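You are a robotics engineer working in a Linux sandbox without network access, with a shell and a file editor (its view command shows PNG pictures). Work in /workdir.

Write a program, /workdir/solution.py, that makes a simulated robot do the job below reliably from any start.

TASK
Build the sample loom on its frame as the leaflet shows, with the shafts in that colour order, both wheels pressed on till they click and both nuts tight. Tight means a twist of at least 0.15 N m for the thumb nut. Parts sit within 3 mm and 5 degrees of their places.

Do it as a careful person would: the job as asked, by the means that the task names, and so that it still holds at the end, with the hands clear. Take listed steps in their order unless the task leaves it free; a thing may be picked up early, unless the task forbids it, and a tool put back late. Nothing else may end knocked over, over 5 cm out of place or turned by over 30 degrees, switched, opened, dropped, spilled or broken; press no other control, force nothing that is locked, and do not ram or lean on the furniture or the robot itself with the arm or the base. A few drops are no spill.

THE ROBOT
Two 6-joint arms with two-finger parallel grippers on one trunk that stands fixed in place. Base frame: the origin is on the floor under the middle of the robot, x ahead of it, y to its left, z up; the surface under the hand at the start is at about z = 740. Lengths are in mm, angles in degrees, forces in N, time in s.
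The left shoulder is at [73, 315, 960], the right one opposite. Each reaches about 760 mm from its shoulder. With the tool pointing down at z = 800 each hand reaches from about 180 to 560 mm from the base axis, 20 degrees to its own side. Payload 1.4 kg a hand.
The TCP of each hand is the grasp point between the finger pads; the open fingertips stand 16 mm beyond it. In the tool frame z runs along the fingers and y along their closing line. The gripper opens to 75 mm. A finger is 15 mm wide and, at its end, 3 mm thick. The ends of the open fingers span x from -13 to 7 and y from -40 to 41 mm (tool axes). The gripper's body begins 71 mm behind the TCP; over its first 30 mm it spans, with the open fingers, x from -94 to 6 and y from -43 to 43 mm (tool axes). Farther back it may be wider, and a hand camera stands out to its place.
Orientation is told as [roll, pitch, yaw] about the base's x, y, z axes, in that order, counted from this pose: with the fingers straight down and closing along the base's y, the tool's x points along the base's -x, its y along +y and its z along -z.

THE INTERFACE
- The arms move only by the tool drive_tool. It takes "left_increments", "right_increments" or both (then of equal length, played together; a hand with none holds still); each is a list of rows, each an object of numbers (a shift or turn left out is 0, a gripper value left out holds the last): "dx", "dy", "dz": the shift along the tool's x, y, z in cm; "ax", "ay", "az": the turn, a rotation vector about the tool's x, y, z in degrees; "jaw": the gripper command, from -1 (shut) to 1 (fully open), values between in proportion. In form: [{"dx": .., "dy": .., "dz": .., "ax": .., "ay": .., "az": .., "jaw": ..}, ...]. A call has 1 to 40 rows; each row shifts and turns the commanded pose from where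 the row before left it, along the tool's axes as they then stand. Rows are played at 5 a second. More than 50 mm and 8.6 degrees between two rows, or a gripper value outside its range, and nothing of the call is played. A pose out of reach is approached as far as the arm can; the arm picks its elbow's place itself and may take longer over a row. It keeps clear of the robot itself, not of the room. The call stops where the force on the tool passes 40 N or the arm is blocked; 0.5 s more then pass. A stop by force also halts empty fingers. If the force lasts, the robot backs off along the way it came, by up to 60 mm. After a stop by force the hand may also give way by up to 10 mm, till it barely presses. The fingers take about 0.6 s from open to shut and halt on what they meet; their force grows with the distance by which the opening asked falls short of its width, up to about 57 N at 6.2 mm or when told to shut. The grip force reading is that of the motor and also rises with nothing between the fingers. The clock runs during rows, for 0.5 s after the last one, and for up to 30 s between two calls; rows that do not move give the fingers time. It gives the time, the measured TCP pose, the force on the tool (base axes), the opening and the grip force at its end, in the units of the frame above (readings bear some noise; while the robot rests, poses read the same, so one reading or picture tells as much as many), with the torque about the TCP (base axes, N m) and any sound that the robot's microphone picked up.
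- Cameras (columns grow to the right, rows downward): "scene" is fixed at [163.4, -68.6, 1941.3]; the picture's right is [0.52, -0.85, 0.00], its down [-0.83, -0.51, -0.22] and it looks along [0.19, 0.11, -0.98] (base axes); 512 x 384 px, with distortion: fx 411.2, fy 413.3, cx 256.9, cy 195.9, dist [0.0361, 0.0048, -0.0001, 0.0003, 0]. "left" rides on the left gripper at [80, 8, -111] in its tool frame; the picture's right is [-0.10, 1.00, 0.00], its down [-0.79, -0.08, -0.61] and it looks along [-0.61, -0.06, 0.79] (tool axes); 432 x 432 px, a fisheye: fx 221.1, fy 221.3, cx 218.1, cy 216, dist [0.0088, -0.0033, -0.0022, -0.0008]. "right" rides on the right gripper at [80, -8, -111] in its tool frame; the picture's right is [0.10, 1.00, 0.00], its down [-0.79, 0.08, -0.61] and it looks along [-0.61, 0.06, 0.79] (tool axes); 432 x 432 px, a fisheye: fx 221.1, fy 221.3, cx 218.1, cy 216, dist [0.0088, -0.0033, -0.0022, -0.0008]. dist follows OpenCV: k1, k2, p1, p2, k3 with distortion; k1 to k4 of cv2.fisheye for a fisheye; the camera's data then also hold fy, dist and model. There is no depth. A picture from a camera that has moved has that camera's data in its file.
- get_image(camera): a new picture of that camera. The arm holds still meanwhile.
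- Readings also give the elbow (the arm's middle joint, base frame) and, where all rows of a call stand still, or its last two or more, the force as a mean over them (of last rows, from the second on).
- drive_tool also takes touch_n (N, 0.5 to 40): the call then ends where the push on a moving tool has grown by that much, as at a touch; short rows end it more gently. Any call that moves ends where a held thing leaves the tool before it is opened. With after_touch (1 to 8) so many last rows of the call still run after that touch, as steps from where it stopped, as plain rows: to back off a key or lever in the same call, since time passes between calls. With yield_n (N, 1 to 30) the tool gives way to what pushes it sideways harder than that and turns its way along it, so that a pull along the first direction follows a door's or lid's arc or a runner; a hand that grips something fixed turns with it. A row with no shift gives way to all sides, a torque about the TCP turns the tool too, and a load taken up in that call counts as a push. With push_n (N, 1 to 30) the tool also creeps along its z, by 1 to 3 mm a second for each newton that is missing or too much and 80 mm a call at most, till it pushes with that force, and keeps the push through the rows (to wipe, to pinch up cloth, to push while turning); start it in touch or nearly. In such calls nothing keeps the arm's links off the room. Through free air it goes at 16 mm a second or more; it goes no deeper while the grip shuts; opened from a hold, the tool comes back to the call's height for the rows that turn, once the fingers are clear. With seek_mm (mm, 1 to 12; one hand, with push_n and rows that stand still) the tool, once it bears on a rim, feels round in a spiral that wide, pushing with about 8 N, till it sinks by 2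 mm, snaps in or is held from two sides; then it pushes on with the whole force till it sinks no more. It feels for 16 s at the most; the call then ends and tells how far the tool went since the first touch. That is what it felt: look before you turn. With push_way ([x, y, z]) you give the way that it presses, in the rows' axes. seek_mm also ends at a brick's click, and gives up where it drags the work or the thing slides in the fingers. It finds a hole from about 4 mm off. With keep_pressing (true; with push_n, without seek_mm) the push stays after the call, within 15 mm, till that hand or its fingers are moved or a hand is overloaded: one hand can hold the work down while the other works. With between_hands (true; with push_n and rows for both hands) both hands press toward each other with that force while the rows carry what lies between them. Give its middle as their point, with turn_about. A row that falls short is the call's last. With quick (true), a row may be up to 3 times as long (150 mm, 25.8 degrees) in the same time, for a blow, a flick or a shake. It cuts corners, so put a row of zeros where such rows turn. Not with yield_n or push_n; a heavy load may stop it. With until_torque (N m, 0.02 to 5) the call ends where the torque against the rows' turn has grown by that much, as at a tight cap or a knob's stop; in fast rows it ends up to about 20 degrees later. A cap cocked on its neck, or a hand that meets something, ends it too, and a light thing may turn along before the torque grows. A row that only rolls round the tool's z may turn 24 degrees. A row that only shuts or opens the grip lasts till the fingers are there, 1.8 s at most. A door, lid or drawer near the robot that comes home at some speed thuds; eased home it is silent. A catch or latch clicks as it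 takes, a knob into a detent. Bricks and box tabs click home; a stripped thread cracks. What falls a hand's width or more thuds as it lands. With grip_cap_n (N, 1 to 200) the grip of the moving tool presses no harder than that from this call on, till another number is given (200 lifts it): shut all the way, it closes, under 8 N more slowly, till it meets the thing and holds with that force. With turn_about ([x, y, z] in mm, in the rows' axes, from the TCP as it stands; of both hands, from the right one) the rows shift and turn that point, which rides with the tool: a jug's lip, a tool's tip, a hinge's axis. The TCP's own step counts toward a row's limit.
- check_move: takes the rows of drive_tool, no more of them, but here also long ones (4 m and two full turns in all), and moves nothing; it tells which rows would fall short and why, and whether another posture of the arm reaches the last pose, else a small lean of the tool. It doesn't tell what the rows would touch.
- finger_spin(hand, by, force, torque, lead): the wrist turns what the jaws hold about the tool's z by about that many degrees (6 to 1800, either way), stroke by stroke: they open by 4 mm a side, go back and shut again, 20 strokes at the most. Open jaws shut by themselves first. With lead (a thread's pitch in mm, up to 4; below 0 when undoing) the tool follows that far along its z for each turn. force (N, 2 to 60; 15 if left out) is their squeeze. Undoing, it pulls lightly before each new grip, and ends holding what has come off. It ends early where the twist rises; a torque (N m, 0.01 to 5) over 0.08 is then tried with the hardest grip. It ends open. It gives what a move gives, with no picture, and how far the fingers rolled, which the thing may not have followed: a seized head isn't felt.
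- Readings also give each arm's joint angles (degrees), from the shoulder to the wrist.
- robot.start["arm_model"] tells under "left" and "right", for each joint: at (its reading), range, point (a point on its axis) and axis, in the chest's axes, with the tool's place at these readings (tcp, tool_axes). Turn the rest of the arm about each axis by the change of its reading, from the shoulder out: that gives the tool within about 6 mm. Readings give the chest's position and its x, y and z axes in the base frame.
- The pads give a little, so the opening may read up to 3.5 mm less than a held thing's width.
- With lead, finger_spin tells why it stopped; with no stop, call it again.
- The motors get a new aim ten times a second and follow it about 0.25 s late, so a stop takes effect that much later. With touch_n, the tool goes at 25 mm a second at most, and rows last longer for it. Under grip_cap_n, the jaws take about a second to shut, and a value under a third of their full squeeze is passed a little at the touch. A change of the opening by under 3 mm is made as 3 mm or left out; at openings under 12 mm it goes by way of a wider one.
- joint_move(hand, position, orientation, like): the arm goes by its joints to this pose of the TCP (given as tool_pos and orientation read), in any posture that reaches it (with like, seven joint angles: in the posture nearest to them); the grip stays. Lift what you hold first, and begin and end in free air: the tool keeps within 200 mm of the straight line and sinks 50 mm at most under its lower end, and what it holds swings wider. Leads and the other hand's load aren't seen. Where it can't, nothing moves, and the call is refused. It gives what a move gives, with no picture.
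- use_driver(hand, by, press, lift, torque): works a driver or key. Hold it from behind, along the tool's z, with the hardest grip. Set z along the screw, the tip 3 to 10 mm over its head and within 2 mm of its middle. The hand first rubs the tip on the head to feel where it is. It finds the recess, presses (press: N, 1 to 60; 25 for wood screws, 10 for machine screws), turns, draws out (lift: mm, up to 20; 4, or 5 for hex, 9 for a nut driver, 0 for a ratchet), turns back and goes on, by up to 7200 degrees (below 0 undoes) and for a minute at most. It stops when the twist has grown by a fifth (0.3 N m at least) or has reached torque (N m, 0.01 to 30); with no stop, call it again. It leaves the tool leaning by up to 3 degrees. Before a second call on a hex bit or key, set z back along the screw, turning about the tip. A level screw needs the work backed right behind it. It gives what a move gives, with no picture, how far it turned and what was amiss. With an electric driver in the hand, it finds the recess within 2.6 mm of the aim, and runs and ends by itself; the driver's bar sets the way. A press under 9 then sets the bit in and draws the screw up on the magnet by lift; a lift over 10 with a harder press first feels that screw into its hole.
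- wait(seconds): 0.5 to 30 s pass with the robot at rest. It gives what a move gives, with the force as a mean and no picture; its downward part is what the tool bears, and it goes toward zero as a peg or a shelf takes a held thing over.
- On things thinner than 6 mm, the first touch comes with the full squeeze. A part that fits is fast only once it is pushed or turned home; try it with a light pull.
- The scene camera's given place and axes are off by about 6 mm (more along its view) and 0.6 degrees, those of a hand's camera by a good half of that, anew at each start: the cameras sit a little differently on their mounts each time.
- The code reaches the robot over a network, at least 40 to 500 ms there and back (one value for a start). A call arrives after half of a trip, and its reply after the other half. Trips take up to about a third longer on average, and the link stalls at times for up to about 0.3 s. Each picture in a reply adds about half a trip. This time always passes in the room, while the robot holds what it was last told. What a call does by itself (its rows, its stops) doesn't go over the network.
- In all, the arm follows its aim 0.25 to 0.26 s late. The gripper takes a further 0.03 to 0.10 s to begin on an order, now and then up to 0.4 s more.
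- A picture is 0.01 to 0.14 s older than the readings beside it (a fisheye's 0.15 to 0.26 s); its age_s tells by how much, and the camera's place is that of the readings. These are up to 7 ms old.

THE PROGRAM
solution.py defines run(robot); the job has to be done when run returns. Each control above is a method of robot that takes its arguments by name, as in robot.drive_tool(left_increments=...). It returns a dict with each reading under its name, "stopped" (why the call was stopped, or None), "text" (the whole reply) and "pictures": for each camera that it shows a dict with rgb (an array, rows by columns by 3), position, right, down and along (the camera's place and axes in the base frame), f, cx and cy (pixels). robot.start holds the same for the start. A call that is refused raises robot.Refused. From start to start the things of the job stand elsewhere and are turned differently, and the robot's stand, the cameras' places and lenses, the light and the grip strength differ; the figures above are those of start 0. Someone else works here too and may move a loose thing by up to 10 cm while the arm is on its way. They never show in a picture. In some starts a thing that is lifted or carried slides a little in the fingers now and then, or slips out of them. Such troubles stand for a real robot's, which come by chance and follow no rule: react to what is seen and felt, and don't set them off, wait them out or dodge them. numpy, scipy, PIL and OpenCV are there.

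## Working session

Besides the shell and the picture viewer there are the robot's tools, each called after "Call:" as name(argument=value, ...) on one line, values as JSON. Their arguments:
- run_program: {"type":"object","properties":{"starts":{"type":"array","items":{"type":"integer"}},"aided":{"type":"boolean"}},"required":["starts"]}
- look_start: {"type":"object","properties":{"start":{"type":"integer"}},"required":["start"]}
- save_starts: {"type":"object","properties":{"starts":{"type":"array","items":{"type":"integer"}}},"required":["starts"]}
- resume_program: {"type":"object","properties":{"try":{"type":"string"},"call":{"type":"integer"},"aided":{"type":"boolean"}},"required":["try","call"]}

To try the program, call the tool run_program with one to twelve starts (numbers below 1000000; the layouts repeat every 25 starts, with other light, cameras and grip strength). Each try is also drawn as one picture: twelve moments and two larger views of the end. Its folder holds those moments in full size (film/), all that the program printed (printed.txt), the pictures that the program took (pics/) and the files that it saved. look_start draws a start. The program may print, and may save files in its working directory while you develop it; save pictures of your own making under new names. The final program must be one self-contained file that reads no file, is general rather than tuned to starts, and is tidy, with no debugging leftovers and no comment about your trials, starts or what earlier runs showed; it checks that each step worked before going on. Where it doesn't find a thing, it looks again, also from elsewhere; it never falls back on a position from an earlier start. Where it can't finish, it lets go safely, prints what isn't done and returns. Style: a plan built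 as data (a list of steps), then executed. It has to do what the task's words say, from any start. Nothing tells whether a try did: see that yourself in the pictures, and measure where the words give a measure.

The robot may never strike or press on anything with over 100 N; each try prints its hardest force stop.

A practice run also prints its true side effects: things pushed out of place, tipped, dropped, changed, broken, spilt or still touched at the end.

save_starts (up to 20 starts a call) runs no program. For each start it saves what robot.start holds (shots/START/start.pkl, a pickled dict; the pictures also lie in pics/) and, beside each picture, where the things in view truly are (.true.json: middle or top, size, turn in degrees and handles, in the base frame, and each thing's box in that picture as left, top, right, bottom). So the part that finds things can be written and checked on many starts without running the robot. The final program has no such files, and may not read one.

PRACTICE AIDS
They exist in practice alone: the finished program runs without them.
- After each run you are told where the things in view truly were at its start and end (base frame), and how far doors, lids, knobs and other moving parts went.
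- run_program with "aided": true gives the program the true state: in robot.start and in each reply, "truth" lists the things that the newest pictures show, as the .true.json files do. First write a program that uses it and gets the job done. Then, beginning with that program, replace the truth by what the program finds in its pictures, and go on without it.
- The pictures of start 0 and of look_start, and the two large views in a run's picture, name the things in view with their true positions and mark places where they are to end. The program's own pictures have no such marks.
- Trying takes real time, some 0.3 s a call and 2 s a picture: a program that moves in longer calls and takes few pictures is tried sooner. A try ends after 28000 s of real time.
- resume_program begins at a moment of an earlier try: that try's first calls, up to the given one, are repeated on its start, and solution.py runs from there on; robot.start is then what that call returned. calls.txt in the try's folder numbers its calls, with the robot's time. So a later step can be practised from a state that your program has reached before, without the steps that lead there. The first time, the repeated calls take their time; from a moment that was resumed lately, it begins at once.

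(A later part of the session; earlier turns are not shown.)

```bash
cd /workdir && cat src/shapes.py src/kit.py
```

```text
from geo import *

# ---------------------------------------------------------------- solids made of boxes and cylinders
COLOURS = {
    "table": (88, 125, 98), "wood": (225, 175, 110), "tray": (195, 165, 120), "peg": (240, 205, 150),
    "dark": (105, 65, 52), "cloth": (228, 215, 195), "steel": (165, 158, 150), "black": (48, 43, 42),
    "brass": (205, 150, 35), "hole": (45, 28, 15), "red": (190, 55, 48), "yellow": (225, 170, 40),
    "green": (62, 140, 65), "blue": (55, 90, 160), "wires": (110, 95, 70),
}
MATERIALS = list(COLOURS)


def box(material, x, y, z):
    return MATERIALS.index(material), -1, np.sort(np.array([x, y, z], float), 1).T


def rod(material, axis, centre, radius, span):
    """A cylinder along an axis; centre gives the two other coordinates."""
    limits = [(c - radius, c + radius) for c in centre]
    limits.insert(axis, span)
    return MATERIALS.index(material), axis, np.sort(np.array(limits, float), 1).T


def both(half):
    return -half, half


class Shape:
    def __init__(self, solids, spacing=5.0):
        self.material = np.array([s[0] for s in solids])
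        self.axis = np.array([s[1] for s in solids])
        self.lo = np.array([s[2][0] for s in solids])
        self.hi = np.array([s[2][1] for s in solids])
        self.spacing = spacing
        self.edges = self._fixed_edges()
        self.bounds = np.array([self.lo.min(0), self.hi.max(0)])
        skin = self.points(self.outline(np.array([900.0, 1, 1])))
        self.skin = skin[np.unique(np.round(skin / 7), axis=0, return_index=True)[1]]

    def _along(self, length):
        n = max(1, int(round(length / self.spacing)), 2 if length > 5 else 1)
        return (np.arange(n) + 0.5) / n

    def _material_at(self, points):
        u = (points[:, None] - self.lo) / (self.hi - self.lo) * 2 - 1
        inside = (np.abs(u) < 1).all(2)
        across = np.arange(3) != self.axis[:, None]
        inside &= (self.axis < 0) | ((u * u * across).sum(2) < 1)
        return np.where(inside.any(1), self.material[inside.argmax(1)], -1)

    def _fixed_edges(self):
        """Samples (solid, place within its box, tangent) of the edges that show on the surface."""
        rows = []
        for k, (axis, size) in enumerate(zip(self.axis, self.hi - self.lo)):
            for a in range(3) if axis < 0 else [axis]:
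                ea, eb, ec = np.roll(np.eye(3), -a, 0)
                if axis < 0:
                    rows += [np.r_[k, s * ea + i * eb + j * ec, ea, eb]
                             for s in self._along(size[a]) for i in (0, 1) for j in (0, 1) if size[a] > 2.5]
                    continue
                n = max(10, int(np.pi * (size @ eb) / self.spacing * 1.3))
                for angle in np.arange(n) * 2 * np.pi / n:
                    out = np.cos(angle) * eb + np.sin(angle) * ec
                    rows += [np.r_[k, end * ea + (eb + ec + out) / 2, np.cross(ea, out), out] for end in (0, 1)]
        rows = np.array(rows)
        points = self.points(rows)
        u, v = rows[:, 7:10] * 0.08, np.cross(rows[:, 4:7], rows[:, 7:10]) * 0.08
        a, b, c, d = (self._material_at(points + i * u + j * v) for i, j in ((1, 1), (1, -1), (-1, -1), (-1, 1)))
        keep = ~((a == b) & (c == d) | (a == d) & (b == c)) & (np.min([a, b, c, d], 0) < 0)
        _, first = np.unique(np.round(points[keep] / 0.7), axis=0, return_index=True)
        return rows[keep][np.sort(first), :7]

    def points(self, rows):
        k = rows[:, 0].astype(int)
        return self.lo[k] + rows[:, 1:4] * (self.hi[k] - self.lo[k])

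    def outline(self, eye):
        """Edge samples as seen from a point: the fixed ones and the cylinders' flanks."""
        rows = [self.edges]
        for k in np.flatnonzero((self.axis >= 0) & (self.material != MATERIALS.index("hole"))):
            size, ea = self.hi[k] - self.lo[k], np.eye(3)[self.axis[k]]
            to_eye = (eye - (self.lo[k] + self.hi[k]) / 2) * (1 - ea)
            ratio = size[self.axis[k] - 1] / 2 / (np.linalg.norm(to_eye) + 1e-9)
            if ratio < 0.9:
                s = self._along(size @ ea)[:, None]
                for side in both(np.sqrt(1 - ratio ** 2)):
                    out = ratio * unit(to_eye) + side * np.cross(ea, unit(to_eye))
                    rows.append(np.c_[np.full(len(s), k), s * ea + (1 - ea + out) / 2, np.tile(ea, (len(s), 1))])
        return np.vstack(rows)

    def distance(self, points):
        """From each point to the surface (below 0 inside)."""
        d = np.abs(points[:, None] - (self.lo + self.hi) / 2) - (self.hi - self.lo) / 2
        for k in np.flatnonzero(self.axis >= 0):
            across, radius = np.arange(3) != self.axis[k], (self.hi[k] - self.lo[k])[self.axis[k] - 1] / 2
            d[:, k, across] = np.c_[np.linalg.norm(d[:, k, across] + radius, axis=1) - radius, np.full(len(d), -1e3)]
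        return (np.linalg.norm(np.maximum(d, 0), axis=2) + np.minimum(d.max(2), 0)).min(1)

    def cast(self, eye, rays):
        """The rays that hit, and for each its distance, material and surface normal."""
        recip = 1 / np.where(np.abs(rays) < 1e-9, 1e-9, rays)
        a, b = (self.lo.min(0) - eye) * recip, (self.hi.max(0) - eye) * recip
        some = np.flatnonzero(np.maximum(np.minimum(a, b).max(1), 0) < np.maximum(a, b).min(1))
        rays, recip = rays[some], recip[some].T[:, :, None].astype(np.float32)
        a = (self.lo - eye).T[:, None].astype(np.float32) * recip
        b = (self.hi - eye).T[:, None].astype(np.float32) * recip
        enter, leave = np.minimum(a, b), np.maximum(a, b)
        for k in np.flatnonzero(self.axis >= 0):
            across = np.arange(3) != self.axis[k]
            d, o = rays[:, across], (eye - (self.lo[k] + self.hi[k]) / 2)[across]
            dd, od = (d * d).sum(1) + 1e-12, d @ o
            square = od * od - dd * (o @ o - ((self.hi[k] - self.lo[k])[across][0] / 2) ** 2)
            half = np.where(square > 0, np.sqrt(np.abs(square)), -1.0)
            enter[across, :, k], leave[across, :, k] = (-od - half) / dd, (-od + half) / dd
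        near = enter.max(0)
        near[(near > leave.min(0)) | (near < 0)] = np.inf
        k = near.argmin(1)
        hit = np.flatnonzero(np.isfinite(near[np.arange(len(k)), k]))
        k, rays = k[hit], rays[hit]
        distance, face = near[hit, k], enter[:, hit, k].argmax(0)
        normal = -np.eye(3)[face] * np.sign(rays)
        radial = (eye + rays * distance[:, None] - (self.lo[k] + self.hi[k]) / 2) * (np.arange(3) != self.axis[k, None])
        flank = (self.axis[k] >= 0) & (face != self.axis[k])
        return some[hit], distance, self.material[k], np.where(flank[:, None], unit(radial), normal)
from shapes import *

# ---------------------------------------------------------------- the kit (x to the back of the loom, y to its left)
RAIL_TOP, CORNER_TOP, AXLE_HEIGHT, SIDE_Y = 75.5, 100.0, 58.0, 113.0
ROLLER_X, BEAM_X, POST_X, ARM_X = 111.0, 148.7, 18.3, -69.7
POST_HEIGHT, ARM_HEIGHT, TENON = 145.0, 95.0, 24.0
GROOVES = {"red": -27.0, "yellow": -9.0, "green": 9.0, "blue": 27.0}
KNOBS = {"red": 66.0, "yellow": 22.0, "green": -22.0, "blue": -66.0}


def gaps_left(span, cuts):
    """The pieces of a span that remain between the cuts."""
    return np.reshape(sorted([*span, *np.ravel(cuts)]), (-1, 2))


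def frame_solids():
    mortises = [ARM_X + np.array(both(7.5)), POST_X + np.array(both(25.5))]
    slots = [x + np.array(both(7.0)) for x in both(ROLLER_X)]
    solids = [box("wood", x, both(101), (4, 24.3)) for x in ((-89.3, -29.7), (41.7, 101.2))]
    for s in both(1):
        y, z = (s * 101, s * 125), (52, RAIL_TOP)
        solids += [box("wood", both(160), y, (4, 52))] + [box("wood", x, y, z) for x in gaps_left(both(160), mortises + slots)]
        for x in mortises:
            solids += [box("wood", x, s * wall, z) for wall in gaps_left((101, 125), (108.5, 117.5))]
            solids += [box("hole", x, (s * 108.5, s * 117.5), (52, RAIL_TOP - 0.1))]
        for e in both(1):
            solids += [box("wood", (e * 138, e * 160), y, (RAIL_TOP, CORNER_TOP)),
                       rod("peg", 2, (e * BEAM_X, s * SIDE_Y), 3.5, (CORNER_TOP, CORNER_TOP + 13))]
    return solids


def tray_floor(x, y):
    return ([box("tray", x, y, (0, 8))] + [box("tray", rim, y, (8, 12)) for rim in ((x[0], x[0] + 6), (x[1] - 6, x[1]))]
            + [box("tray", x, rim, (8, 12)) for rim in ((y[0], y[0] + 6), (y[1] - 6, y[1]))])


def tray_solids():
    cradles = gaps_left((-137.5, -34.5), (-121.5, -108.5, -61.5, -48.5))
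    return (tray_floor((-146.3, 238.3), both(150)) + [box("tray", x, (s * 105, s * 121), (8, 30)) for x in cradles for s in both(1)]
            + [box("tray", (132, 224), (s * 91, s * 99), (8, 18)) for s in both(1)])


def rack_solids():
    combs = [box("tray", (-17, 185), (s * 80, s * 100), (8, 38)) for s in both(1)]
    return tray_floor((-27, 303), (-167.3, 123.4)) + combs + [box("tray", (213, 279), (-95, 106), (8, 36))]


def grooved(material, half, height, grooves, tenon):
    ribs = gaps_left(both(half), [x + np.array(both(4.5)) for x in grooves])
    return ([box(material, both(half), (-4, 12), (0, height)), box(material, both(tenon), both(4), (-TENON, 0))]
            + [box(material, x, (-12, -4), (0, height)) for x in ribs])


def sash(material, height):
    return ([box(material, both(4), both(108), z) for z in ((0, 13), (height - 13, height))]
            + [box(material, both(4), (s * 96, s * 108), (13, height - 13)) for s in both(1)]
            + [box("wires", both(0.3), both(96), (13, height - 13))])


def holes(y, radius, height):
    return [rod("hole", 2, (0, at), radius, (-0.1, height + 0.1)) for at in both(y)]


def kit_shapes():
    solids = {
        "frame": frame_solids(), "tray": tray_solids(), "rack": rack_solids(),
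        "roller": [rod("cloth", 1, (0, 0), 15, both(86)), rod("wood", 1, (0, 0), 14, both(99.5)),
                   rod("steel", 1, (0, 0), 5.7, (-126, 127)), rod("steel", 1, (0, 0), 4, (-140, -126))],
        "wheel": [rod("black", 1, (0, 0), 24, both(9))],
        "beam": [box("wood", both(11), both(125), (0, 18))] + holes(SIDE_Y, 4.4, 18),
        "post": grooved("wood", 44, POST_HEIGHT, GROOVES.values(), 25) + [rod("steel", 2, (0, 0), 2.3, (POST_HEIGHT, 169))],
        "top": [box("wood", (s * 38, s * 51), both(128), (0, 12)) for s in both(1)]
        + [box("wood", both(38), (s * 87, s * 128), (0, 12)) for s in both(1)] + holes(SIDE_Y, 3.8, 12),
        "nut": [rod("brass", 2, (0, 0), 13, (0, 11)), rod("hole", 2, (0, 0), 3.3, (-0.1, 11.1))],
        "arm": grooved("dark", 13, ARM_HEIGHT, [0], 7) + [rod("peg", 2, (0, 4), 3, (ARM_HEIGHT, 108))],
        "reed": sash("black", 93),
        "cap": [box("dark", both(12), both(128), (0, 18)), box("dark", both(6), both(39), (18, 34))] + holes(117, 4.1, 18)}
    for colour, y in KNOBS.items():
        solids[colour] = sash(colour, 100) + [box(colour, both(4), (y - 8, y + 8), (100, 164)),
                                              box(colour, both(7), (y - 12, y + 12), (164, 188))]
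    return {kind: Shape(parts) for kind, parts in solids.items()}


# How the kit is packed: each part's kind, its holder and its pose there.
PACKING = {
    "front roller": ("roller", "tray", yawed(-115, 0, 27)), "back roller": ("roller", "tray", yawed(-55, 0, 27)),
    "front beam": ("beam", "tray", yawed(0, 0, 8)), "back beam": ("beam", "tray", yawed(52, 0, 8)),
    "beater cap": ("cap", "tray", yawed(105, 0, 8)), "castle top": ("top", "tray", yawed(178, 0, 18)),
    "reed": ("reed", "rack", yawed(0, 0, 12)),
    **{colour + " shaft": (colour, "rack", yawed(42 * (i + 1), 0, 12)) for i, colour in enumerate(GROOVES)},
    "left post": ("post", "rack", yawed(246, 88, 36)), "right post": ("post", "rack", yawed(246, -77, 36, 180)),
    "left beater arm": ("arm", "rack", yawed(246, 33, 36)), "right beater arm": ("arm", "rack", yawed(246, -22, 36, 180)),
    "front wheel": ("wheel", "rack", yawed(21, -140, 32)), "back wheel": ("wheel", "rack", yawed(101, -140, 32)),
    "left nut": ("nut", "rack", yawed(180, -140, 10)), "right nut": ("nut", "rack", yawed(280, -140, 8))}
```

```bash
cd /workdir && cat src/vis.py src/belief.py
```

```text
from shapes import *

# ---------------------------------------------------------------- pictures and edge matching
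TABLE_Z = 740.0
LOG_COLOURS = np.log(np.array(list(COLOURS.values()), float) + 12)
TO_LIGHT_AND_HUE = np.array([[0.35, 0.45, 0.2], [1, -1, 0], [0.35, 0.35, -0.7]])
FUZZY = [MATERIALS.index(m) for m in ("steel", "brass", "wires")]


class Picture:
    """A hand camera's fisheye picture. Points and rays are in the camera's axes."""

    def __init__(self, data, hidden=None):
        self.rgb, self.fits = np.asarray(data["rgb"]), []
        self.focal = np.array([data["f"], data["fy"]])
        self.centre = np.array([data["cx"], data["cy"]])
        self.angles = np.linspace(0, 1.6, 801)
        self.radii = self.angles * (1 + sum(k * self.angles ** (2 * i + 2) for i, k in enumerate(data["dist"])))
        self.smooth = cv2.GaussianBlur(self.rgb.astype(np.float32), (0, 0), 0.6)
        self.coarse = (np.log(cv2.GaussianBlur(self.smooth, (0, 0), 0.9) + 12) @ TO_LIGHT_AND_HUE.T).astype(np.float32)
        rows, cols = self.rgb.shape[:2]
        free = np.hypot(*np.meshgrid(np.arange(cols) - data["cx"], np.arange(rows) - data["cy"])) < 0.545 * cols
        free[[0, -1]] = free[:, [0, -1]] = False
        if hidden is not None:
            free &= ~hidden(self)
        self.room = cv2.distanceTransform(free.astype(np.uint8), cv2.DIST_L2, 3)

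    def project(self, points):
        across = np.hypot(points[..., 0], points[..., 1]) + 1e-9
        radius = np.interp(np.arctan2(across, points[..., 2]), self.angles, self.radii)
        return points[..., :2] * (radius / across)[..., None] * self.focal + self.centre

    def rays(self, pixels):
        flat = (pixels - self.centre) / self.focal
        angle = np.interp(np.linalg.norm(flat, axis=-1), self.radii, self.angles)[..., None]
        return np.concatenate([unit(flat) * np.sin(angle), np.cos(angle)], -1)

    @staticmethod
    def sample(image, pixels):
        pixels = pixels.astype(np.float32)
        return cv2.remap(image, pixels[..., 0], pixels[..., 1], cv2.INTER_LINEAR)

    def clearance(self, pixels):
        """How far pixels lie from the rim of the picture and from the hand itself."""
        col, row = np.clip(np.round(pixels).astype(int), 0, np.array(self.room.shape[::-1]) - 1).T
        return self.room[row, col].T


def cast(bodies, camera, rays):
    """What the rays meet: distance, body number (-1 for the table), material and normal."""
    rays = rays @ camera[:3, :3].T
    distance = np.minimum((camera[2, 3] - TABLE_Z) / np.maximum(-rays[:, 2], 1e-6), 5000)
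    who, material, normal = np.full(len(rays), -1), np.zeros(len(rays), int), np.tile(Z, (len(rays), 1))
    for number, (shape, place) in enumerate(bodies):
        hit, d, m, n = shape.cast(apply(inv(place), camera[:3, 3]), rays @ place[:3, :3])
        nearer = d < distance[hit]
        hit = hit[nearer]
        distance[hit], who[hit], material[hit], normal[hit] = d[nearer], number, m[nearer], n[nearer] @ place[:3, :3].T
    return distance, who, material, normal


def visible_edges(picture, camera, bodies, wanted, gap=2.5, clip=True):
    """Edge samples of the wanted bodies that should show cleanly, with the colour step expected across each."""
    found = []
    for number in wanted:
        shape, place = bodies[number]
        local = inv(camera) @ place
        rows = shape.outline(inv(local)[:3, 3])
        points = apply(local, shape.points(rows))
        pixels = picture.project(points)
        tangent = picture.project(points + 0.5 * rows[:, 4:7] @ local[:3, :3].T) - pixels
        keep = ((picture.clearance(pixels) > 3) | (not clip)) & (points[:, 2] > 20) & (np.linalg.norm(tangent, axis=1) > 0.08)
        cells = np.c_[pixels[keep] // gap, np.round(unit(tangent[keep])), np.linalg.norm(points[keep], axis=1) // 6]
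        keep = np.flatnonzero(keep)[np.unique(cells, axis=0, return_index=True)[1]]
        found.append((np.full(len(keep), number), rows[keep], shape.points(rows[keep]), pixels[keep],
                      unit(tangent[keep])[:, ::-1] * (1, -1), np.linalg.norm(points[keep], axis=1)))
    names = "body", "row", "point", "pixel", "normal", "range"
    edges = {name: np.concatenate([f[i] for f in found]) for i, name in enumerate(names)}

    def beside(px):
        spots = edges["pixel"] + np.array(both(px))[:, None, None] * edges["normal"]
        return [a.reshape(2, len(edges["body"]), *a.shape[1:]) for a in cast(bodies, camera, picture.rays(spots).reshape(-1, 3))]

    distance, who = beside(0.15)[:2]
    keep = ((who == edges["body"]) & (np.abs(distance - edges["range"]) < 2.5)).any(0) & (distance.min(0) > edges["range"] - 3)
    edges = {name: values[keep] for name, values in edges.items()}
    (distance, who, material, normal), (_, who_far, material_far, normal_far) = beside(0.5), beside(2.2)
    clean = ((who == who_far) & (material == material_far) & ((normal * normal_far).sum(2) > 0.6)).all(0)
    look = LOG_COLOURS[material] @ TO_LIGHT_AND_HUE.T
    look[..., 0] += 0.45 * (normal_far[..., 2] - 1)
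    edges["step"], edges["look"], edges["who"] = look[1] - look[0], look.swapaxes(0, 1), who.T
    edges["vague"] = np.isin(material, FUZZY).any(0) | (distance.max(0) > 900)
    distinct = (material[0] != material[1]) | ((normal[0] * normal[1]).sum(1) < 0.5) | (np.abs(distance[0] - distance[1]) > 8)
    keep = clean & distinct
    return {name: values[keep] for name, values in edges.items()}


def edge_candidates(picture, edges, reach, count=4):
    """Colour steps across each edge sample: their offsets (px) and how well each suits the expected step."""
    offsets = np.arange(-reach - 2, reach + 2.1, 0.5)
    normal = edges["normal"][:, None]
    line = edges["pixel"][:, None] + offsets[:, None] * normal
    colour = sum(picture.sample(picture.smooth, line + s * normal[..., ::-1] * (1, -1)) for s in (-1.2, 0, 1.2)) / 3
    slope = np.linalg.norm(colour[:, 2:] - colour[:, :-2], axis=2)[:, 2:-2]
    look = np.log(colour + 12) @ TO_LIGHT_AND_HUE.T
    step = look[:, 8:] - look[:, :-8]
    before, here, after = slope[:, :-2], slope[:, 1:-1], slope[:, 2:]
    expected = edges["step"][:, None]
    spread = np.array([0.33, 0.07, 0.08]) + np.array([0.2, 0.3, 0.3]) * np.abs(expected) + 0.3 * edges["vague"][:, None, None]
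    misfit = (((step - 0.85 * expected) / spread) ** 2).sum(2)
    strength = (step * step * (1, 3, 3)).sum(2)
    suits = strength / (strength + 0.15 ** 2) * (1 + misfit / 6) ** -3
    suits *= (here > before) & (here >= after) & (here > 2.0) & (picture.clearance(line[:, 4:-4]) > 2)
    exact = offsets[4:-4] + 0.25 * (before - after) / np.minimum(before - 2 * here + after, -1e-6)
    best = np.argsort(-suits, 1)[:, :count]
    return np.take_along_axis(exact, best, 1), np.take_along_axis(suits, best, 1)


def edge_rows(picture, local, edges, pick):
    """How far (px) edge samples move across themselves with a nudge of their body."""
    points, normal = edges["point"][pick], edges["normal"][pick]
    seen = apply(local, points)
    pixels = picture.project(seen)
    gradient = np.stack([((picture.project(seen + 0.1 * axis) - pixels) * normal).sum(1) * 10 for axis in local[:3, :3].T], 1)
    return np.c_[gradient, np.cross(points, gradient)]
from kin import *
from vis import *
from kit import *

# ---------------------------------------------------------------- where things are, and how well that is known
def spread(shift, turn):
    """Standard deviations of a twist, from mm and degrees."""
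    return np.r_[np.broadcast_to(shift, 3), np.broadcast_to(turn, 3) * DEG]


def adjoint(t):
    out = np.kron(np.eye(2), t[:3, :3])
    out[:3, 3:] = np.cross(t[:3, 3], t[:3, :3].T).T
    return out


class Belief:
    """One Gaussian over the errors of both arms and the poses of all things."""

    def __init__(self):
        self.cov = np.zeros((0, 0))
        self.members = []

    def enrol(self, member, sigma):
        start = len(self.cov)
        self.cov = np.pad(self.cov, (0, len(sigma)))
        slot = slice(start, len(self.cov))
        self.cov[slot, slot] = np.diag(sigma ** 2)
        self.members.append(member)
        return slot

    def correct(self, step):
        for member in self.members:
            member.correct(step[member.slot])

    def learn(self, gain, information):
        cov = self.cov - gain @ (np.eye(len(information)) - np.linalg.inv(information)) @ gain.T
        self.cov = (cov + cov.T) / 2

    def save(self):
        return self.cov.copy(), [member.value.copy() for member in self.members]

    def restore(self, saved):
        self.cov = saved[0].copy()
        for member, value in zip(self.members, saved[1]):
            member.value = value.copy()

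    def fade(self, slot, kept, sigma):
        self.cov[slot] *= kept
        self.cov[:, slot] *= kept
        self.cov[slot, slot] += np.diag(sigma ** 2)


class Thing:
    """A rigid thing whose pose (value) is counted from a parent: a fixture, an arm, or None for the room."""

    def __init__(self, belief, kind, shape, parent, place, sigma):
        self.belief, self.kind, self.shape, self.parent, self.value = belief, kind, shape, parent, place
        self.slot = belief.enrol(self, sigma)

    @property
    def place(self):
        return self.value if self.parent is None else self.parent.place @ self.value

    def correct(self, step):
        self.value = nudged(self.value, step)

    def sensitivity(self):
        """The thing's twist, in its own axes, for each error in the belief."""
        out = np.zeros((6, len(self.belief.cov))) if self.parent is None else adjoint(inv(self.value)) @ self.parent.sensitivity()
        out[:, self.slot] += np.eye(6)
        return out

    def relative_to(self, other):
        local = inv(other.place) @ self.place
        return local, self.sensitivity() - adjoint(inv(local)) @ other.sensitivity()

    def put(self, parent, place, sigma, axes=np.eye(4)):
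        self.parent, self.value = parent, place
        self.belief.fade(self.slot, 0, np.zeros(6))
        self.loosen(sigma, axes)

    def loosen(self, sigma, axes=np.eye(4)):
        """Add doubt; sigma holds for the given axes on the thing."""
        root = adjoint(axes) * sigma
        self.belief.cov[self.slot, self.slot] += root @ root.T


class ArmModel:
    """An arm's true tool pose: the read joint angles plus fixed offsets, sag under load, backlash and a drifting slack."""
    USUAL = np.array([[0] * 6, [0, 0.055, 0.05, 0.2, 0.35, 0], [-0.11, 0, 0, 0, -0.06, 0], [0] * 6]) * DEG
    DOUBT = np.array([[0.6, 0.8, 0.8, 1.2, 2.0, 5.0], [0.01, 0.025, 0.04, 0.12, 0.25, 0.1],
                      [0.05, 0.01, 0.01, 0.03, 0.05, 0.04], [0.07, 0.06, 0.07, 0.14, 0.15, 0.15]]) * DEG
    MASSES = [(1, 1.3, (0, 0, 132)), (2, 0.95, (130, 0, 55)), (3, 0.45, (60, 0, 30)), (4, 0.35, (20, 0, 0)), (5, 0.75, (75, 0, -10))]

    def __init__(self, belief, hand):
        self.belief, self.hand, self.value = belief, hand, self.USUAL.ravel()
        self.slot = belief.enrol(self, self.DOUBT.ravel())
        self.q, self.play_state, self.opening, self.cached = np.zeros(6), np.zeros(6), 75.0, (None, None)
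        s = SIDE[hand]
        axes = np.array([[0.0975 * s, 0.9953, 0], [-0.787, 0.077 * s, -0.6122], [-0.6093, 0.0597 * s, 0.7907]])
        mount = pose((80.3, -7.85 * s, -110.2), Rotation.from_matrix(axes.T).as_matrix())
        self.camera = Thing(belief, "camera", None, self, mount, spread(3.0, 0.4))

    def correct(self, step):
        self.value = self.value + step

    def take_reading(self, reply):
        """Joint angles, sharpened by the tool pose that is read with them."""
        hand, q = self.hand, np.delete(reply[self.hand + "_joint angles"], 2) * DEG
        turn = Rotation.from_euler("xyz", reply[hand + "_orientation"], degrees=True).as_matrix() @ POINTING_DOWN
        tool, weight = forward(hand, q), 1 / spread(0.1, 0.04)
        error = np.r_[reply[hand + "_tool_pos"] - tool[:3, 3], rotvec(turn @ tool[:3, :3].T)]
        system = np.vstack([jacobian(hand, q) * weight[:, None], np.eye(6) / (0.04 * DEG)])
        q = q + np.linalg.lstsq(system, np.r_[error * weight, np.zeros(6)], rcond=None)[0]
        self.slacken(np.exp(-np.linalg.norm(q - self.q) / (25 * DEG)))
        self.play_state = np.clip(self.play_state + (q - self.q) / (0.11 * DEG), -1, 1)
        self.q, self.opening = q, reply[hand + "_gripper_width"]

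    def slacken(self, kept):
        self.value = self.value * np.repeat([1, 1, 1, kept], 6)
        self.belief.fade(slice(self.slot.stop - 6, self.slot.stop), kept, self.DOUBT[3] * np.sqrt(1 - kept ** 2))

    def error_terms(self, q):
        links, s = link_poses(self.hand, q), SIDE[self.hand]
        load = [sum(mass * 9.81e-3 * np.cross(Z, apply(links[k], at) - links[j][:3, 3]) @ links[j][:3, :3] @ axis
                    for k, mass, at in self.MASSES if k >= j) for j, axis in enumerate((Z * s, Y, Y, Y, -Z * s, X * s))]
        return np.c_[np.eye(6), np.diag(load), np.diag(self.play_state), np.eye(6)]

    @property
    def joints(self):
        """The true joint angles."""
        key = self.q.tobytes(), self.value.tobytes()
        if self.cached[0] != key:
            self.cached = key, self.q + self.error_terms(self.q) @ self.value
        return self.cached[1]

    @property
    def place(self):
        return forward(self.hand, self.joints)

    def sensitivity(self):
        out = np.zeros((6, len(self.belief.cov)))
        out[:, self.slot] = np.kron(np.eye(2), self.place[:3, :3].T) @ jacobian(self.hand, self.joints) @ self.error_terms(self.q)
        return out

    def reading_at(self, joints):
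        return joints - self.error_terms(joints) @ self.value
```

```bash
cd /workdir && cat src/track.py src/hand.py src/search.py src/arm.py src/grasps.py
```

```text
from belief import *
import collections

# ---------------------------------------------------------------- correcting the belief from a picture
EDGE_SIGMA, NO_MATCH, SAMPLES_PER_FACT = 0.45, 0.03, 5.0
PICTURE_NOISE = spread(0.12, 0.05)


def soft_match(offsets, suits, now, sigma):
    """The pull (px) of nearby colour steps on each edge sample, and how far it is to be trusted."""
    error = offsets - now[:, None]
    weight = suits * np.exp(-0.5 * (error / sigma[:, None]) ** 2)
    total = weight.sum(1)
    return (weight * error).sum(1) / (total + 1e-9), total / (total + NO_MATCH)


def match_score(offsets, suits, now, sigma):
    return np.log1p((suits * np.exp(-0.5 * ((offsets - now[:, None]) / sigma) ** 2)).sum(1) / (3 * NO_MATCH)).sum()


def settle(rows, base, offsets, suits, z, width):
    """Anneal the unit Gaussian z so that the edges, shifted by base + rows z, lie on colour steps."""
    for k in range(int(np.log(max(width.max(), 1) / EDGE_SIGMA) / 0.35) + 3):
        sigma = np.hypot(EDGE_SIGMA, width * 0.7 ** k)
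        pull, trust = soft_match(offsets, suits, base + rows @ z, sigma)
        weight = trust / sigma ** 2 / SAMPLES_PER_FACT
        information = np.eye(len(z)) + rows.T @ (rows * weight[:, None])
        z = z + np.linalg.solve(information, 1.3 * rows.T @ (weight * pull) - z)
    score = match_score(offsets, suits, base + rows @ z, 0.7) / SAMPLES_PER_FACT - z @ z / 2
    return score, z, information, trust


def promising(rows, base, offsets, suits, reach, rng, count=3):
    """Likely values of z, bred from random draws that are scored against the colour steps."""
    some = rng.permutation(len(rows))[:350]
    grid = np.arange(-reach - 4, reach + 4.1, 0.5)
    draws = rng.normal(size=(2500, rows.shape[1]))
    for sigma, scatter in ((2.5, 0.35), (1.8, 0.2), (1.3, 0.1), (1.0, 0)):
        bumps = suits[some, :, None] * np.exp(-0.5 * ((grid - offsets[some, :, None]) / sigma) ** 2)
        table = np.log1p(bumps.sum(1) / (3 * NO_MATCH))
        cells = np.clip((base[some] + draws @ rows[some].T - grid[0]) * 2 + 0.5, 0, len(grid) - 1).astype(int)
        score = table[np.arange(len(some)), cells].sum(1) * len(rows) / len(some) / SAMPLES_PER_FACT - (draws ** 2).sum(1) / 4
        best = draws[np.argsort(-score)[:40]]
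        draws = np.vstack([best, np.repeat(best, 25, 0) + scatter * rng.normal(size=(1000, rows.shape[1]))])
    picked = [best[0]]
    for z in best:
        if len(picked) < count and min(np.abs(rows @ (z - other)).mean() for other in picked) > 1.0:
            picked.append(z)
    return picked


def linearised(belief, picture, camera, scene, wanted):
    """The wanted things' edges, their shifts (px) for each error in the belief and for a unit Gaussian z, and the errors for z."""
    edges = visible_edges(picture, camera.place, [(t.shape, t.place) for t in scene], [scene.index(t) for t in wanted])
    gradient, links = np.zeros((len(edges["body"]), 6 * len(wanted))), []
    for i, thing in enumerate(wanted):
        local, link = thing.relative_to(camera)
        pick = edges["body"] == scene.index(thing)
        gradient[pick, 6 * i:6 * i + 6] = edge_rows(picture, local, edges, pick)
        links.append(link)
    links = np.vstack(links)
    root = np.linalg.cholesky(links @ belief.cov @ links.T + np.diag(np.tile(PICTURE_NOISE, len(wanted)) ** 2))
    return edges, gradient @ links, gradient @ root, np.linalg.solve(root, links @ belief.cov).T


def boldness(edges):
    """How surely each edge sample should show."""
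    strength = (edges["step"] ** 2 * (1, 3, 3)).sum(1)
    return np.maximum(strength / (strength + 0.35 ** 2), 0.15)


Fit = collections.namedtuple("Fit", "seen share score")


def track(belief, picture, camera, scene, wanted, need=0.4):
    """Fit the wanted things to a picture; the belief is kept as it was if less than need of their edges are found."""
    saved, done, rng = belief.save(), np.zeros(len(belief.cov)), np.random.default_rng(0)
    for attempt in range(4):
        edges, shifts, rows, gain = linearised(belief, picture, camera, scene, wanted)
        if len(rows) < 8:
            belief.restore(saved)
            return Fit(0, 0.0, 0.0)
        base = -shifts @ done
        if attempt == 0:
            width = np.linalg.norm(rows, axis=1)
            reach = int(np.clip(3 * np.percentile(width, 85), 4, 26))
            offsets, suits = edge_candidates(picture, edges, reach, 3 + reach // 6)
            starts = [(np.zeros(rows.shape[1]), np.minimum(width, 4))]
            if reach > 4:
                starts += [(z, np.minimum(width, 1.5)) for z in promising(rows, base, offsets, suits, reach, rng)]
        else:
            offsets, suits = edge_candidates(picture, edges, 5, 3)
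            z = np.linalg.solve(np.eye(rows.shape[1]) + 4 * rows.T @ rows, -4 * rows.T @ base)
            starts = [(z, np.full(len(rows), min(1.2, 0.4 * moved)))]
        score, z, information, trust = max((settle(rows, base, offsets, suits, *start) for start in starts), key=lambda fit: fit[0])
        belief.correct(gain @ z - done)
        done, moved = gain @ z, np.percentile(np.abs(base + rows @ z), 90)
        if moved < 1.5:
            break
    found = np.clip(NO_MATCH * trust / (1 - trust) / 0.2, 0, 1)
    fit = Fit(boldness(edges).sum(), np.average(found, weights=boldness(edges)), score)
    if fit.share < need:
        belief.restore(saved)
    else:
        belief.learn(gain, information)
    picture.fits.append((edges, found, base + rows @ z))
    return fit
from track import *
import functools
from scipy.spatial.distance import cdist

# ---------------------------------------------------------------- the shape of the hand (tool axes)
FINGER_SECTIONS = np.array([(16, -13, 7, 3), (-10, -35, 8, 11), (-42, -61, 8, 23), (-54, -63, 8, 27), (-72, -66, 6, 14)], float)


def finger_points(opening, step):
    """Points all over both fingers, from their sections (z, lowest x, highest x, thickness)."""
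    points = []
    for z in np.linspace(16, -72, int(88 / step) + 1):
        low, high, thick = (np.interp(-z, -FINGER_SECTIONS[:, 0], FINGER_SECTIONS[:, i]) for i in (1, 2, 3))
        points += [(x, y, z) for x in np.linspace(low, high, int((high - low) / step) + 2) for y in (0, thick)]
    one = np.array(points) + Y * opening / 2
    return one, one * (1, -1, 1)


HAND_BALLS = np.array([(x, y, -86, 18) for x in (-79, -56, -32, -9) for y in (-28, 0, 28)]
                      + [(-44, 0, z, 33) for z in (-120, -143)] + [(x, 0, -118, 13) for x in (-5, 15, 35, 55)]
                      + [(83, y, -117, 23) for y in both(10)], float)
ROOM = Shape([box("table", (150, 1500), both(1500), (0, TABLE_Z)), box("black", (-200, 115), both(360), (0, 895))]
             + [box("black", (0, 125), (s * 245, s * 355), (895, 1005)) for s in both(1)], 500)
LEAFLET = Shape([box("cloth", (197, 400), both(240), (0, 80)), box("cloth", (215, 400), both(240), (80, 310))], 500)


def as_balls(points, radius=0.0):
    return np.c_[points, np.full(len(points), radius)]


def moved_balls(t, balls):
    return np.c_[apply(t, balls[:, :3]), balls[:, 3]]


@functools.lru_cache(maxsize=None)
def hand_balls(opening):
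    return np.vstack([as_balls(np.vstack(finger_points(opening, 8))), HAND_BALLS])


def arm_balls(hand, q, opening):
    """Balls (x, y, z, radius) that cover the hand, the wrist and the forearm."""
    links = link_poses(hand, q)
    forearm = as_balls(np.linspace((30, 0, 50), (215, 0, 60), 6), 36)
    wrist = as_balls(np.linspace((0, 0, 0), (WRIST, 0, 0), 3), 48)
    return np.vstack([moved_balls(links[-1], hand_balls(round(opening))), moved_balls(links[3], wrist), moved_balls(links[2], forearm)])


def clearance(balls, bodies, enough=30.0):
    """The least gap between the balls and the bodies (shape, pose); no more than enough."""
    least = enough
    for shape, place in bodies:
        local = apply(inv(place), balls[:, :3])
        near = np.maximum(shape.bounds[0] - local, local - shape.bounds[1]).max(1) - balls[:, 3] < least
        if near.any():
            least = min(least, (shape.distance(local[near]) - balls[near, 3]).min())
    return least


def gap_between(a, b, enough=30.0):
    """The least gap between two sets of balls; no more than enough."""
    for _ in range(2):
        low, high = (b[:, :3] - b[:, 3:]).min(0) - enough, (b[:, :3] + b[:, 3:]).max(0) + enough
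        a, b = b, a[((a[:, :3] + a[:, 3:] > low) & (a[:, :3] - a[:, 3:] < high)).all(1)]
        if not len(b):
            return enough
    return min(enough, (cdist(a[:, :3], b[:, :3]) - a[:, 3:] - b[:, 3]).min())


def hands_mask(picture, arm):
    """The pixels in an arm's camera that its own hand and the other arm take up."""
    mask = np.zeros(picture.rgb.shape[:2], np.uint8)
    palm = np.array([(x, y, z) for x in (-66, 7) for y in np.linspace(-60, 60, 9) for z in (-64, -110)])
    outlines = [apply(inv(arm.camera.value), points) for points in (*finger_points(arm.opening, 15), palm)]
    other, to_camera = arm.other, inv(arm.camera.place)
    outlines += [apply(to_camera @ other.place, points) for points in finger_points(other.opening, 15)]
    balls = moved_balls(to_camera, arm_balls(other.hand, other.joints, 0))
    outlines += [ball[:3] + ball[3] * unit(np.mgrid[-1:2, -1:2, -1:2].reshape(3, -1).T) for ball in balls[balls[:, 3] > 0]]
    for points in outlines:
        if (points[:, 2] > 0).any():
            cv2.fillConvexPoly(mask, cv2.convexHull(np.round(picture.project(points[points[:, 2] > 0])).astype(np.int32)), 1)
    return cv2.dilate(mask, np.ones((7, 7))) > 0
from hand import *

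# ---------------------------------------------------------------- looking for a thing over a wide area
def outline_scores(picture, camera, edges, points, shifts):
    """How well the picture shows these edge samples (at points in the room) when moved by each shift."""
    pixels = picture.project(apply(inv(camera), points + shifts[:, None]))
    sides = np.stack([picture.sample(picture.coarse, pixels + s * edges["normal"]) for s in both(2.2)], 2)
    step = sides[:, :, 1] - sides[:, :, 0]
    strength = (step * step * (1, 3, 3)).sum(2)
    own = edges["who"] >= 0
    misfit = ((((sides - edges["look"]) / (0.7, 0.16, 0.2)) ** 2).sum(3) * own).sum(2) / own.sum(1)
    in_view = picture.clearance(pixels) > 2
    return (in_view * strength / (strength + 0.25 ** 2) / (1 + (misfit / 4) ** 2)).sum(1) / np.maximum(in_view.sum(1), 0.7 * len(points))


def likely_places(picture, camera, root, group, stances, region, count):
    """The best places for root, with its group, from stances (poses over the origin) shifted within the region."""
    found, rng, cell = [], np.random.default_rng(0), 90.0
    kept = root.parent, root.value
    fine = np.stack(np.meshgrid(*[np.arange(-cell / 2, cell / 2, 5.0)] * 2, [0]), -1).reshape(-1, 3)
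    for x in np.arange(region[0][0], region[0][1], cell) + cell / 2:
        for y in np.arange(region[1][0], region[1][1], cell) + cell / 2:
            for stance in stances:
                root.parent, root.value = None, shifted(stance, (x, y, 0))
                bodies = [(t.shape, t.place) for t in group]
                edges = visible_edges(picture, camera, bodies, range(len(group)), 4.0, clip=False)
                some = rng.permutation(len(edges["body"]))[:110]
                if len(some) >= 8:
                    edges = {name: values[some] for name, values in edges.items()}
                    points = np.array([apply(bodies[b][1], p) for b, p in zip(edges["body"], edges["point"])])
                    scores = outline_scores(picture, camera, edges, points, fine)
                    found += [(scores[i], shifted(root.value, fine[i])) for i in np.argsort(-scores)[:6]]
    root.parent, root.value = kept
    best = []
    for score, place in sorted(found, key=lambda f: -f[0]):
        if len(best) < count and all(np.abs(apply(place, root.shape.bounds) - apply(b, root.shape.bounds)).max() > 12 for b in best):
            best.append(place)
    return best


def search(belief, picture, camera, scene, root, group, stances, region, sigma, need):
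    """Put root where the picture shows it best, give or take sigma (room axes). Tells whether that is good enough."""
    before, parent, best = belief.save(), root.parent, (0, None)
    for place in likely_places(picture, camera.place, root, group, stances, region, 6):
        root.put(None, place, sigma, pose(turn=place[:3, :3].T))
        fit = track(belief, picture, camera, scene, group, need)
        share = fit.share * fit.seen / (fit.seen + 3)
        if share > best[0]:
            best = share, belief.save()
        belief.restore(before)
    picture.share = best[0]
    if best[0] < need:
        root.parent = parent
        return False
    belief.restore(best[1])
    return True
from search import *

# ---------------------------------------------------------------- moving an arm
FRICTION_LAG = np.array([0.25, 0.55, 0.35, 0.55, 0.35, 0.35]) * DEG
SHAKE = np.array([0.6, 1, 0.8, 1, 0.8, 0.8]) * DEG
CALMING = [0.9, 0.9, -0.75, -0.75, 0.6, 0.6, -0.45, -0.45, 0.3, 0.3, 0]


class Trouble(Exception):
    """A move or a check did not come off; the step is to be tried again."""


def steps_between(hand, a, b, mm, degrees):
    """Joint angles from a to b, so spaced that the tool goes at most that far from one to the next."""
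    tools = [forward(hand, q) for q in np.linspace(a, b, 5)]
    twists = np.array([offset(s, t) for s, t in zip(tools, tools[1:])])
    count = 4 * max(np.linalg.norm(twists[:, :3], axis=1).max() / mm, np.linalg.norm(twists[:, 3:], axis=1).max() / DEG / degrees)
    return list(np.linspace(a, b, int(count) + 2)[1:])


class Arm(ArmModel):
    """Commands are kept as joint angles, since that is where friction and droop act."""

    def __init__(self, belief, robot, hand):
        super().__init__(belief, hand)
        self.robot, self.other, self.load, self.grasp, self.lens = robot, None, None, None, None
        self.command, self.droop, self.reply = None, np.zeros(6), robot.start
        self.take_reading(robot.start)

    def call(self, control, **arguments):
        reply = getattr(self.robot, control)(**arguments)
        for arm in (self, self.other):
            arm.reply = reply
            arm.take_reading(reply)
        return reply

    def jump(self, q):
        """Go to joint angles by the robot's own joint move, which also makes the command known."""
        tool = forward(self.hand, q)
        turn = Rotation.from_matrix(tool[:3, :3] @ POINTING_DOWN).as_euler("xyz", degrees=True)
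        self.call("joint_move", hand=self.hand, position=tool[:3, 3].tolist(), orientation=turn.tolist(),
                  like=np.insert(q / DEG, 2, 0).tolist())
        self.command = q

    def play(self, path, opening=None, **options):
        """Command these joint angles, one to a row."""
        for start in range(0, len(path), 40):
            tools = [forward(self.hand, q) for q in [self.command, *path[start:start + 40]]]
            jaw = {} if opening is None else {"jaw": min(opening / 37.5 - 1, 1.0)}
            rows = [dict(zip(("dx", "dy", "dz", "ax", "ay", "az"), (offset(a, b) / spread(10, 1)).tolist()), **jaw)
                    for a, b in zip(tools, tools[1:])]
            reply = self.call("drive_tool", **{self.hand + "_increments": rows}, **options)
            self.command = path[start:start + 40][-1]
            if reply["stopped"]:
                self.jump(self.q + self.droop)
                raise Trouble(f"the {self.hand} arm was stopped: {reply['stopped']}")

    def set_jaws(self, opening, **options):
        self.play([self.command] * 2, opening, **options)

    def travel(self, corners, opening=None):
        for q in corners:
            self.play(steps_between(self.hand, self.command, self.reading_at(q) + self.droop, 35, 7.5), opening)

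    def straight(self, tool, mm=6.0):
        """Joint angles along the straight line from the tool's pose to this one."""
        start = self.place
        twist = offset(start, tool)
        count = int(max(np.linalg.norm(twist[:3]) / mm, np.linalg.norm(twist[3:]) / DEG / (mm / 2.5))) + 1
        solved = [inverse(self.hand, nudged(start, twist * (i + 1) / count)) for i in range(count)]
        if min(margin for _, margin in solved) < 0.5:
            raise Trouble(f"a straight move is out of the {self.hand} arm's reach")
        return np.array([self.reading_at(q) for q, _ in solved])

    def glide(self, tool, mm=6.0, opening=None):
        """Go straight to a tool pose, leading each joint by its friction."""
        path = self.straight(tool, mm)
        heading = np.tanh(np.diff(path, axis=0, prepend=[self.q]) * len(path) / (0.3 * DEG))
        self.play(list(path + self.droop + FRICTION_LAG * heading), opening)

    def calm(self, tool):
        """Come to rest at a nearby tool pose: a dying shake takes the friction out of the joints."""
        aim = self.straight(tool)[-1] + self.droop
        self.play(steps_between(self.hand, self.command, aim, 8, 3)[:-1] + [aim + a * SHAKE for a in CALMING])
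        self.droop = self.droop + 0.7 * (self.command - self.q - self.droop)

    def miss(self, tool):
        twist = offset(self.place, tool)
        return np.linalg.norm(twist[:3]) + 60 * np.linalg.norm(twist[3:])
from arm import *

# ---------------------------------------------------------------- ways to take hold of each kind of part
Grasp = collections.namedtuple("Grasp", "tool width cost")


def sash_sites(height):
    return ([((0, y, height - 7), X, 8, abs(y) / 90) for y in (0, -45, 45, -75, 75, -100, 100)]
            + [((0, y, 50), X, 8, 2.0) for y in both(102)])


# Where the pads may meet a part: point, closing direction, width there, and how poor a hold that is.
SITES = {
    "roller": [((0, y, 0), X, 30, abs(y) / 40) for y in (0, -60, 60)],
    "wheel": [((0, y, 0), X, 48, abs(y) / 6) for y in (0, -3, 3)],
    "beam": [((0, y, 9), axis, width, abs(y) / 50) for y in (0, -45, 45, -90, 90) for axis, width in ((X, 22), (Z, 18))],
    "post": [((x, 0, z), Y, 24, abs(x) / 40 + (130 - z) / 80) for x in (0, -30, 30) for z in (130, 80, 25)],
    "top": [((x, y, 6), Y, 41, 0.5 + abs(x) / 50) for x in (0, -25, 25) for y in both(107.5)]
    + [((x, y, 6), axis, width, 0.7 + abs(y) / 60) for x in both(44.5) for y in (0, -65, 65) for axis, width in ((X, 13), (Z, 12))]
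    + [((x, y, 6), Z, 12, 1.5) for x in both(30) for y in both(112)],
    "nut": [((0, 0, 7), Y, 26, 0)],
    "arm": [((0, 0, z), axis, width, (82 - z) / 50) for z in (82, 50, 15) for axis, width in ((X, 26), (Y, 24))],
    "reed": sash_sites(93),
    "cap": [((0, y, 27), X, 12, abs(y) / 50) for y in (0, -25, 25)]
    + [((0, y, 9), axis, width, abs(y) / 50) for y in (-60, 60, -95, 95) for axis, width in ((X, 24), (Z, 18))],
    **{colour: sash_sites(100) + [((0, y, 176), X, 14, 0.4), ((0, y, 176), Y, 24, 0.4), ((0, y, 140), X, 8, 0.6)]
       for colour, y in KNOBS.items()}}
BITES = {6: 1.2, 11: 0.4, 17: 0.0}
ROUND_ABOUT = {"roller": Y, "wheel": Y, "nut": Z}
REVERSIBLE = "beam", "top", "cap", "reed"


def symmetries(kind):
    """The turns that leave a part the same, each with a cost."""
    if kind in ROUND_ABOUT:
        return [(pose(turn=rot(ROUND_ABOUT[kind] * a * DEG)), 0.0) for a in range(0, 360, 15)]
    return [(np.eye(4), 0.0)] + [(yawed(0, 0, 0, 180), 0.3)] * (kind in REVERSIBLE)


@functools.lru_cache(maxsize=None)
def grasps_on(kind, shape):
    """Tool poses in the part's axes at which only the pads touch it, best first."""
    found = []
    for point, closing, width, cost in SITES[kind]:
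        along = X if closing @ Z else -Z
        for y in (closing, -closing)[:1 if kind in ROUND_ABOUT else 2]:
            for angle in np.arange(0, 360, 10) * DEG:
                for bite, poor in BITES.items():
                    tool = pose(point, np.c_[np.cross(y, along), y, along] @ rot(Y * angle)) @ pose((3, 0, bite - 16))
                    if clearance(moved_balls(tool, hand_balls(width + 6)), [(shape, np.eye(4))], 3) > 2.4 and (
                            clearance(moved_balls(tool, HAND_BALLS), [(shape, np.eye(4))], 9) > 8):
                        found.append(Grasp(tool, width, cost + poor))
    return sorted(found, key=lambda grasp: grasp.cost)
```

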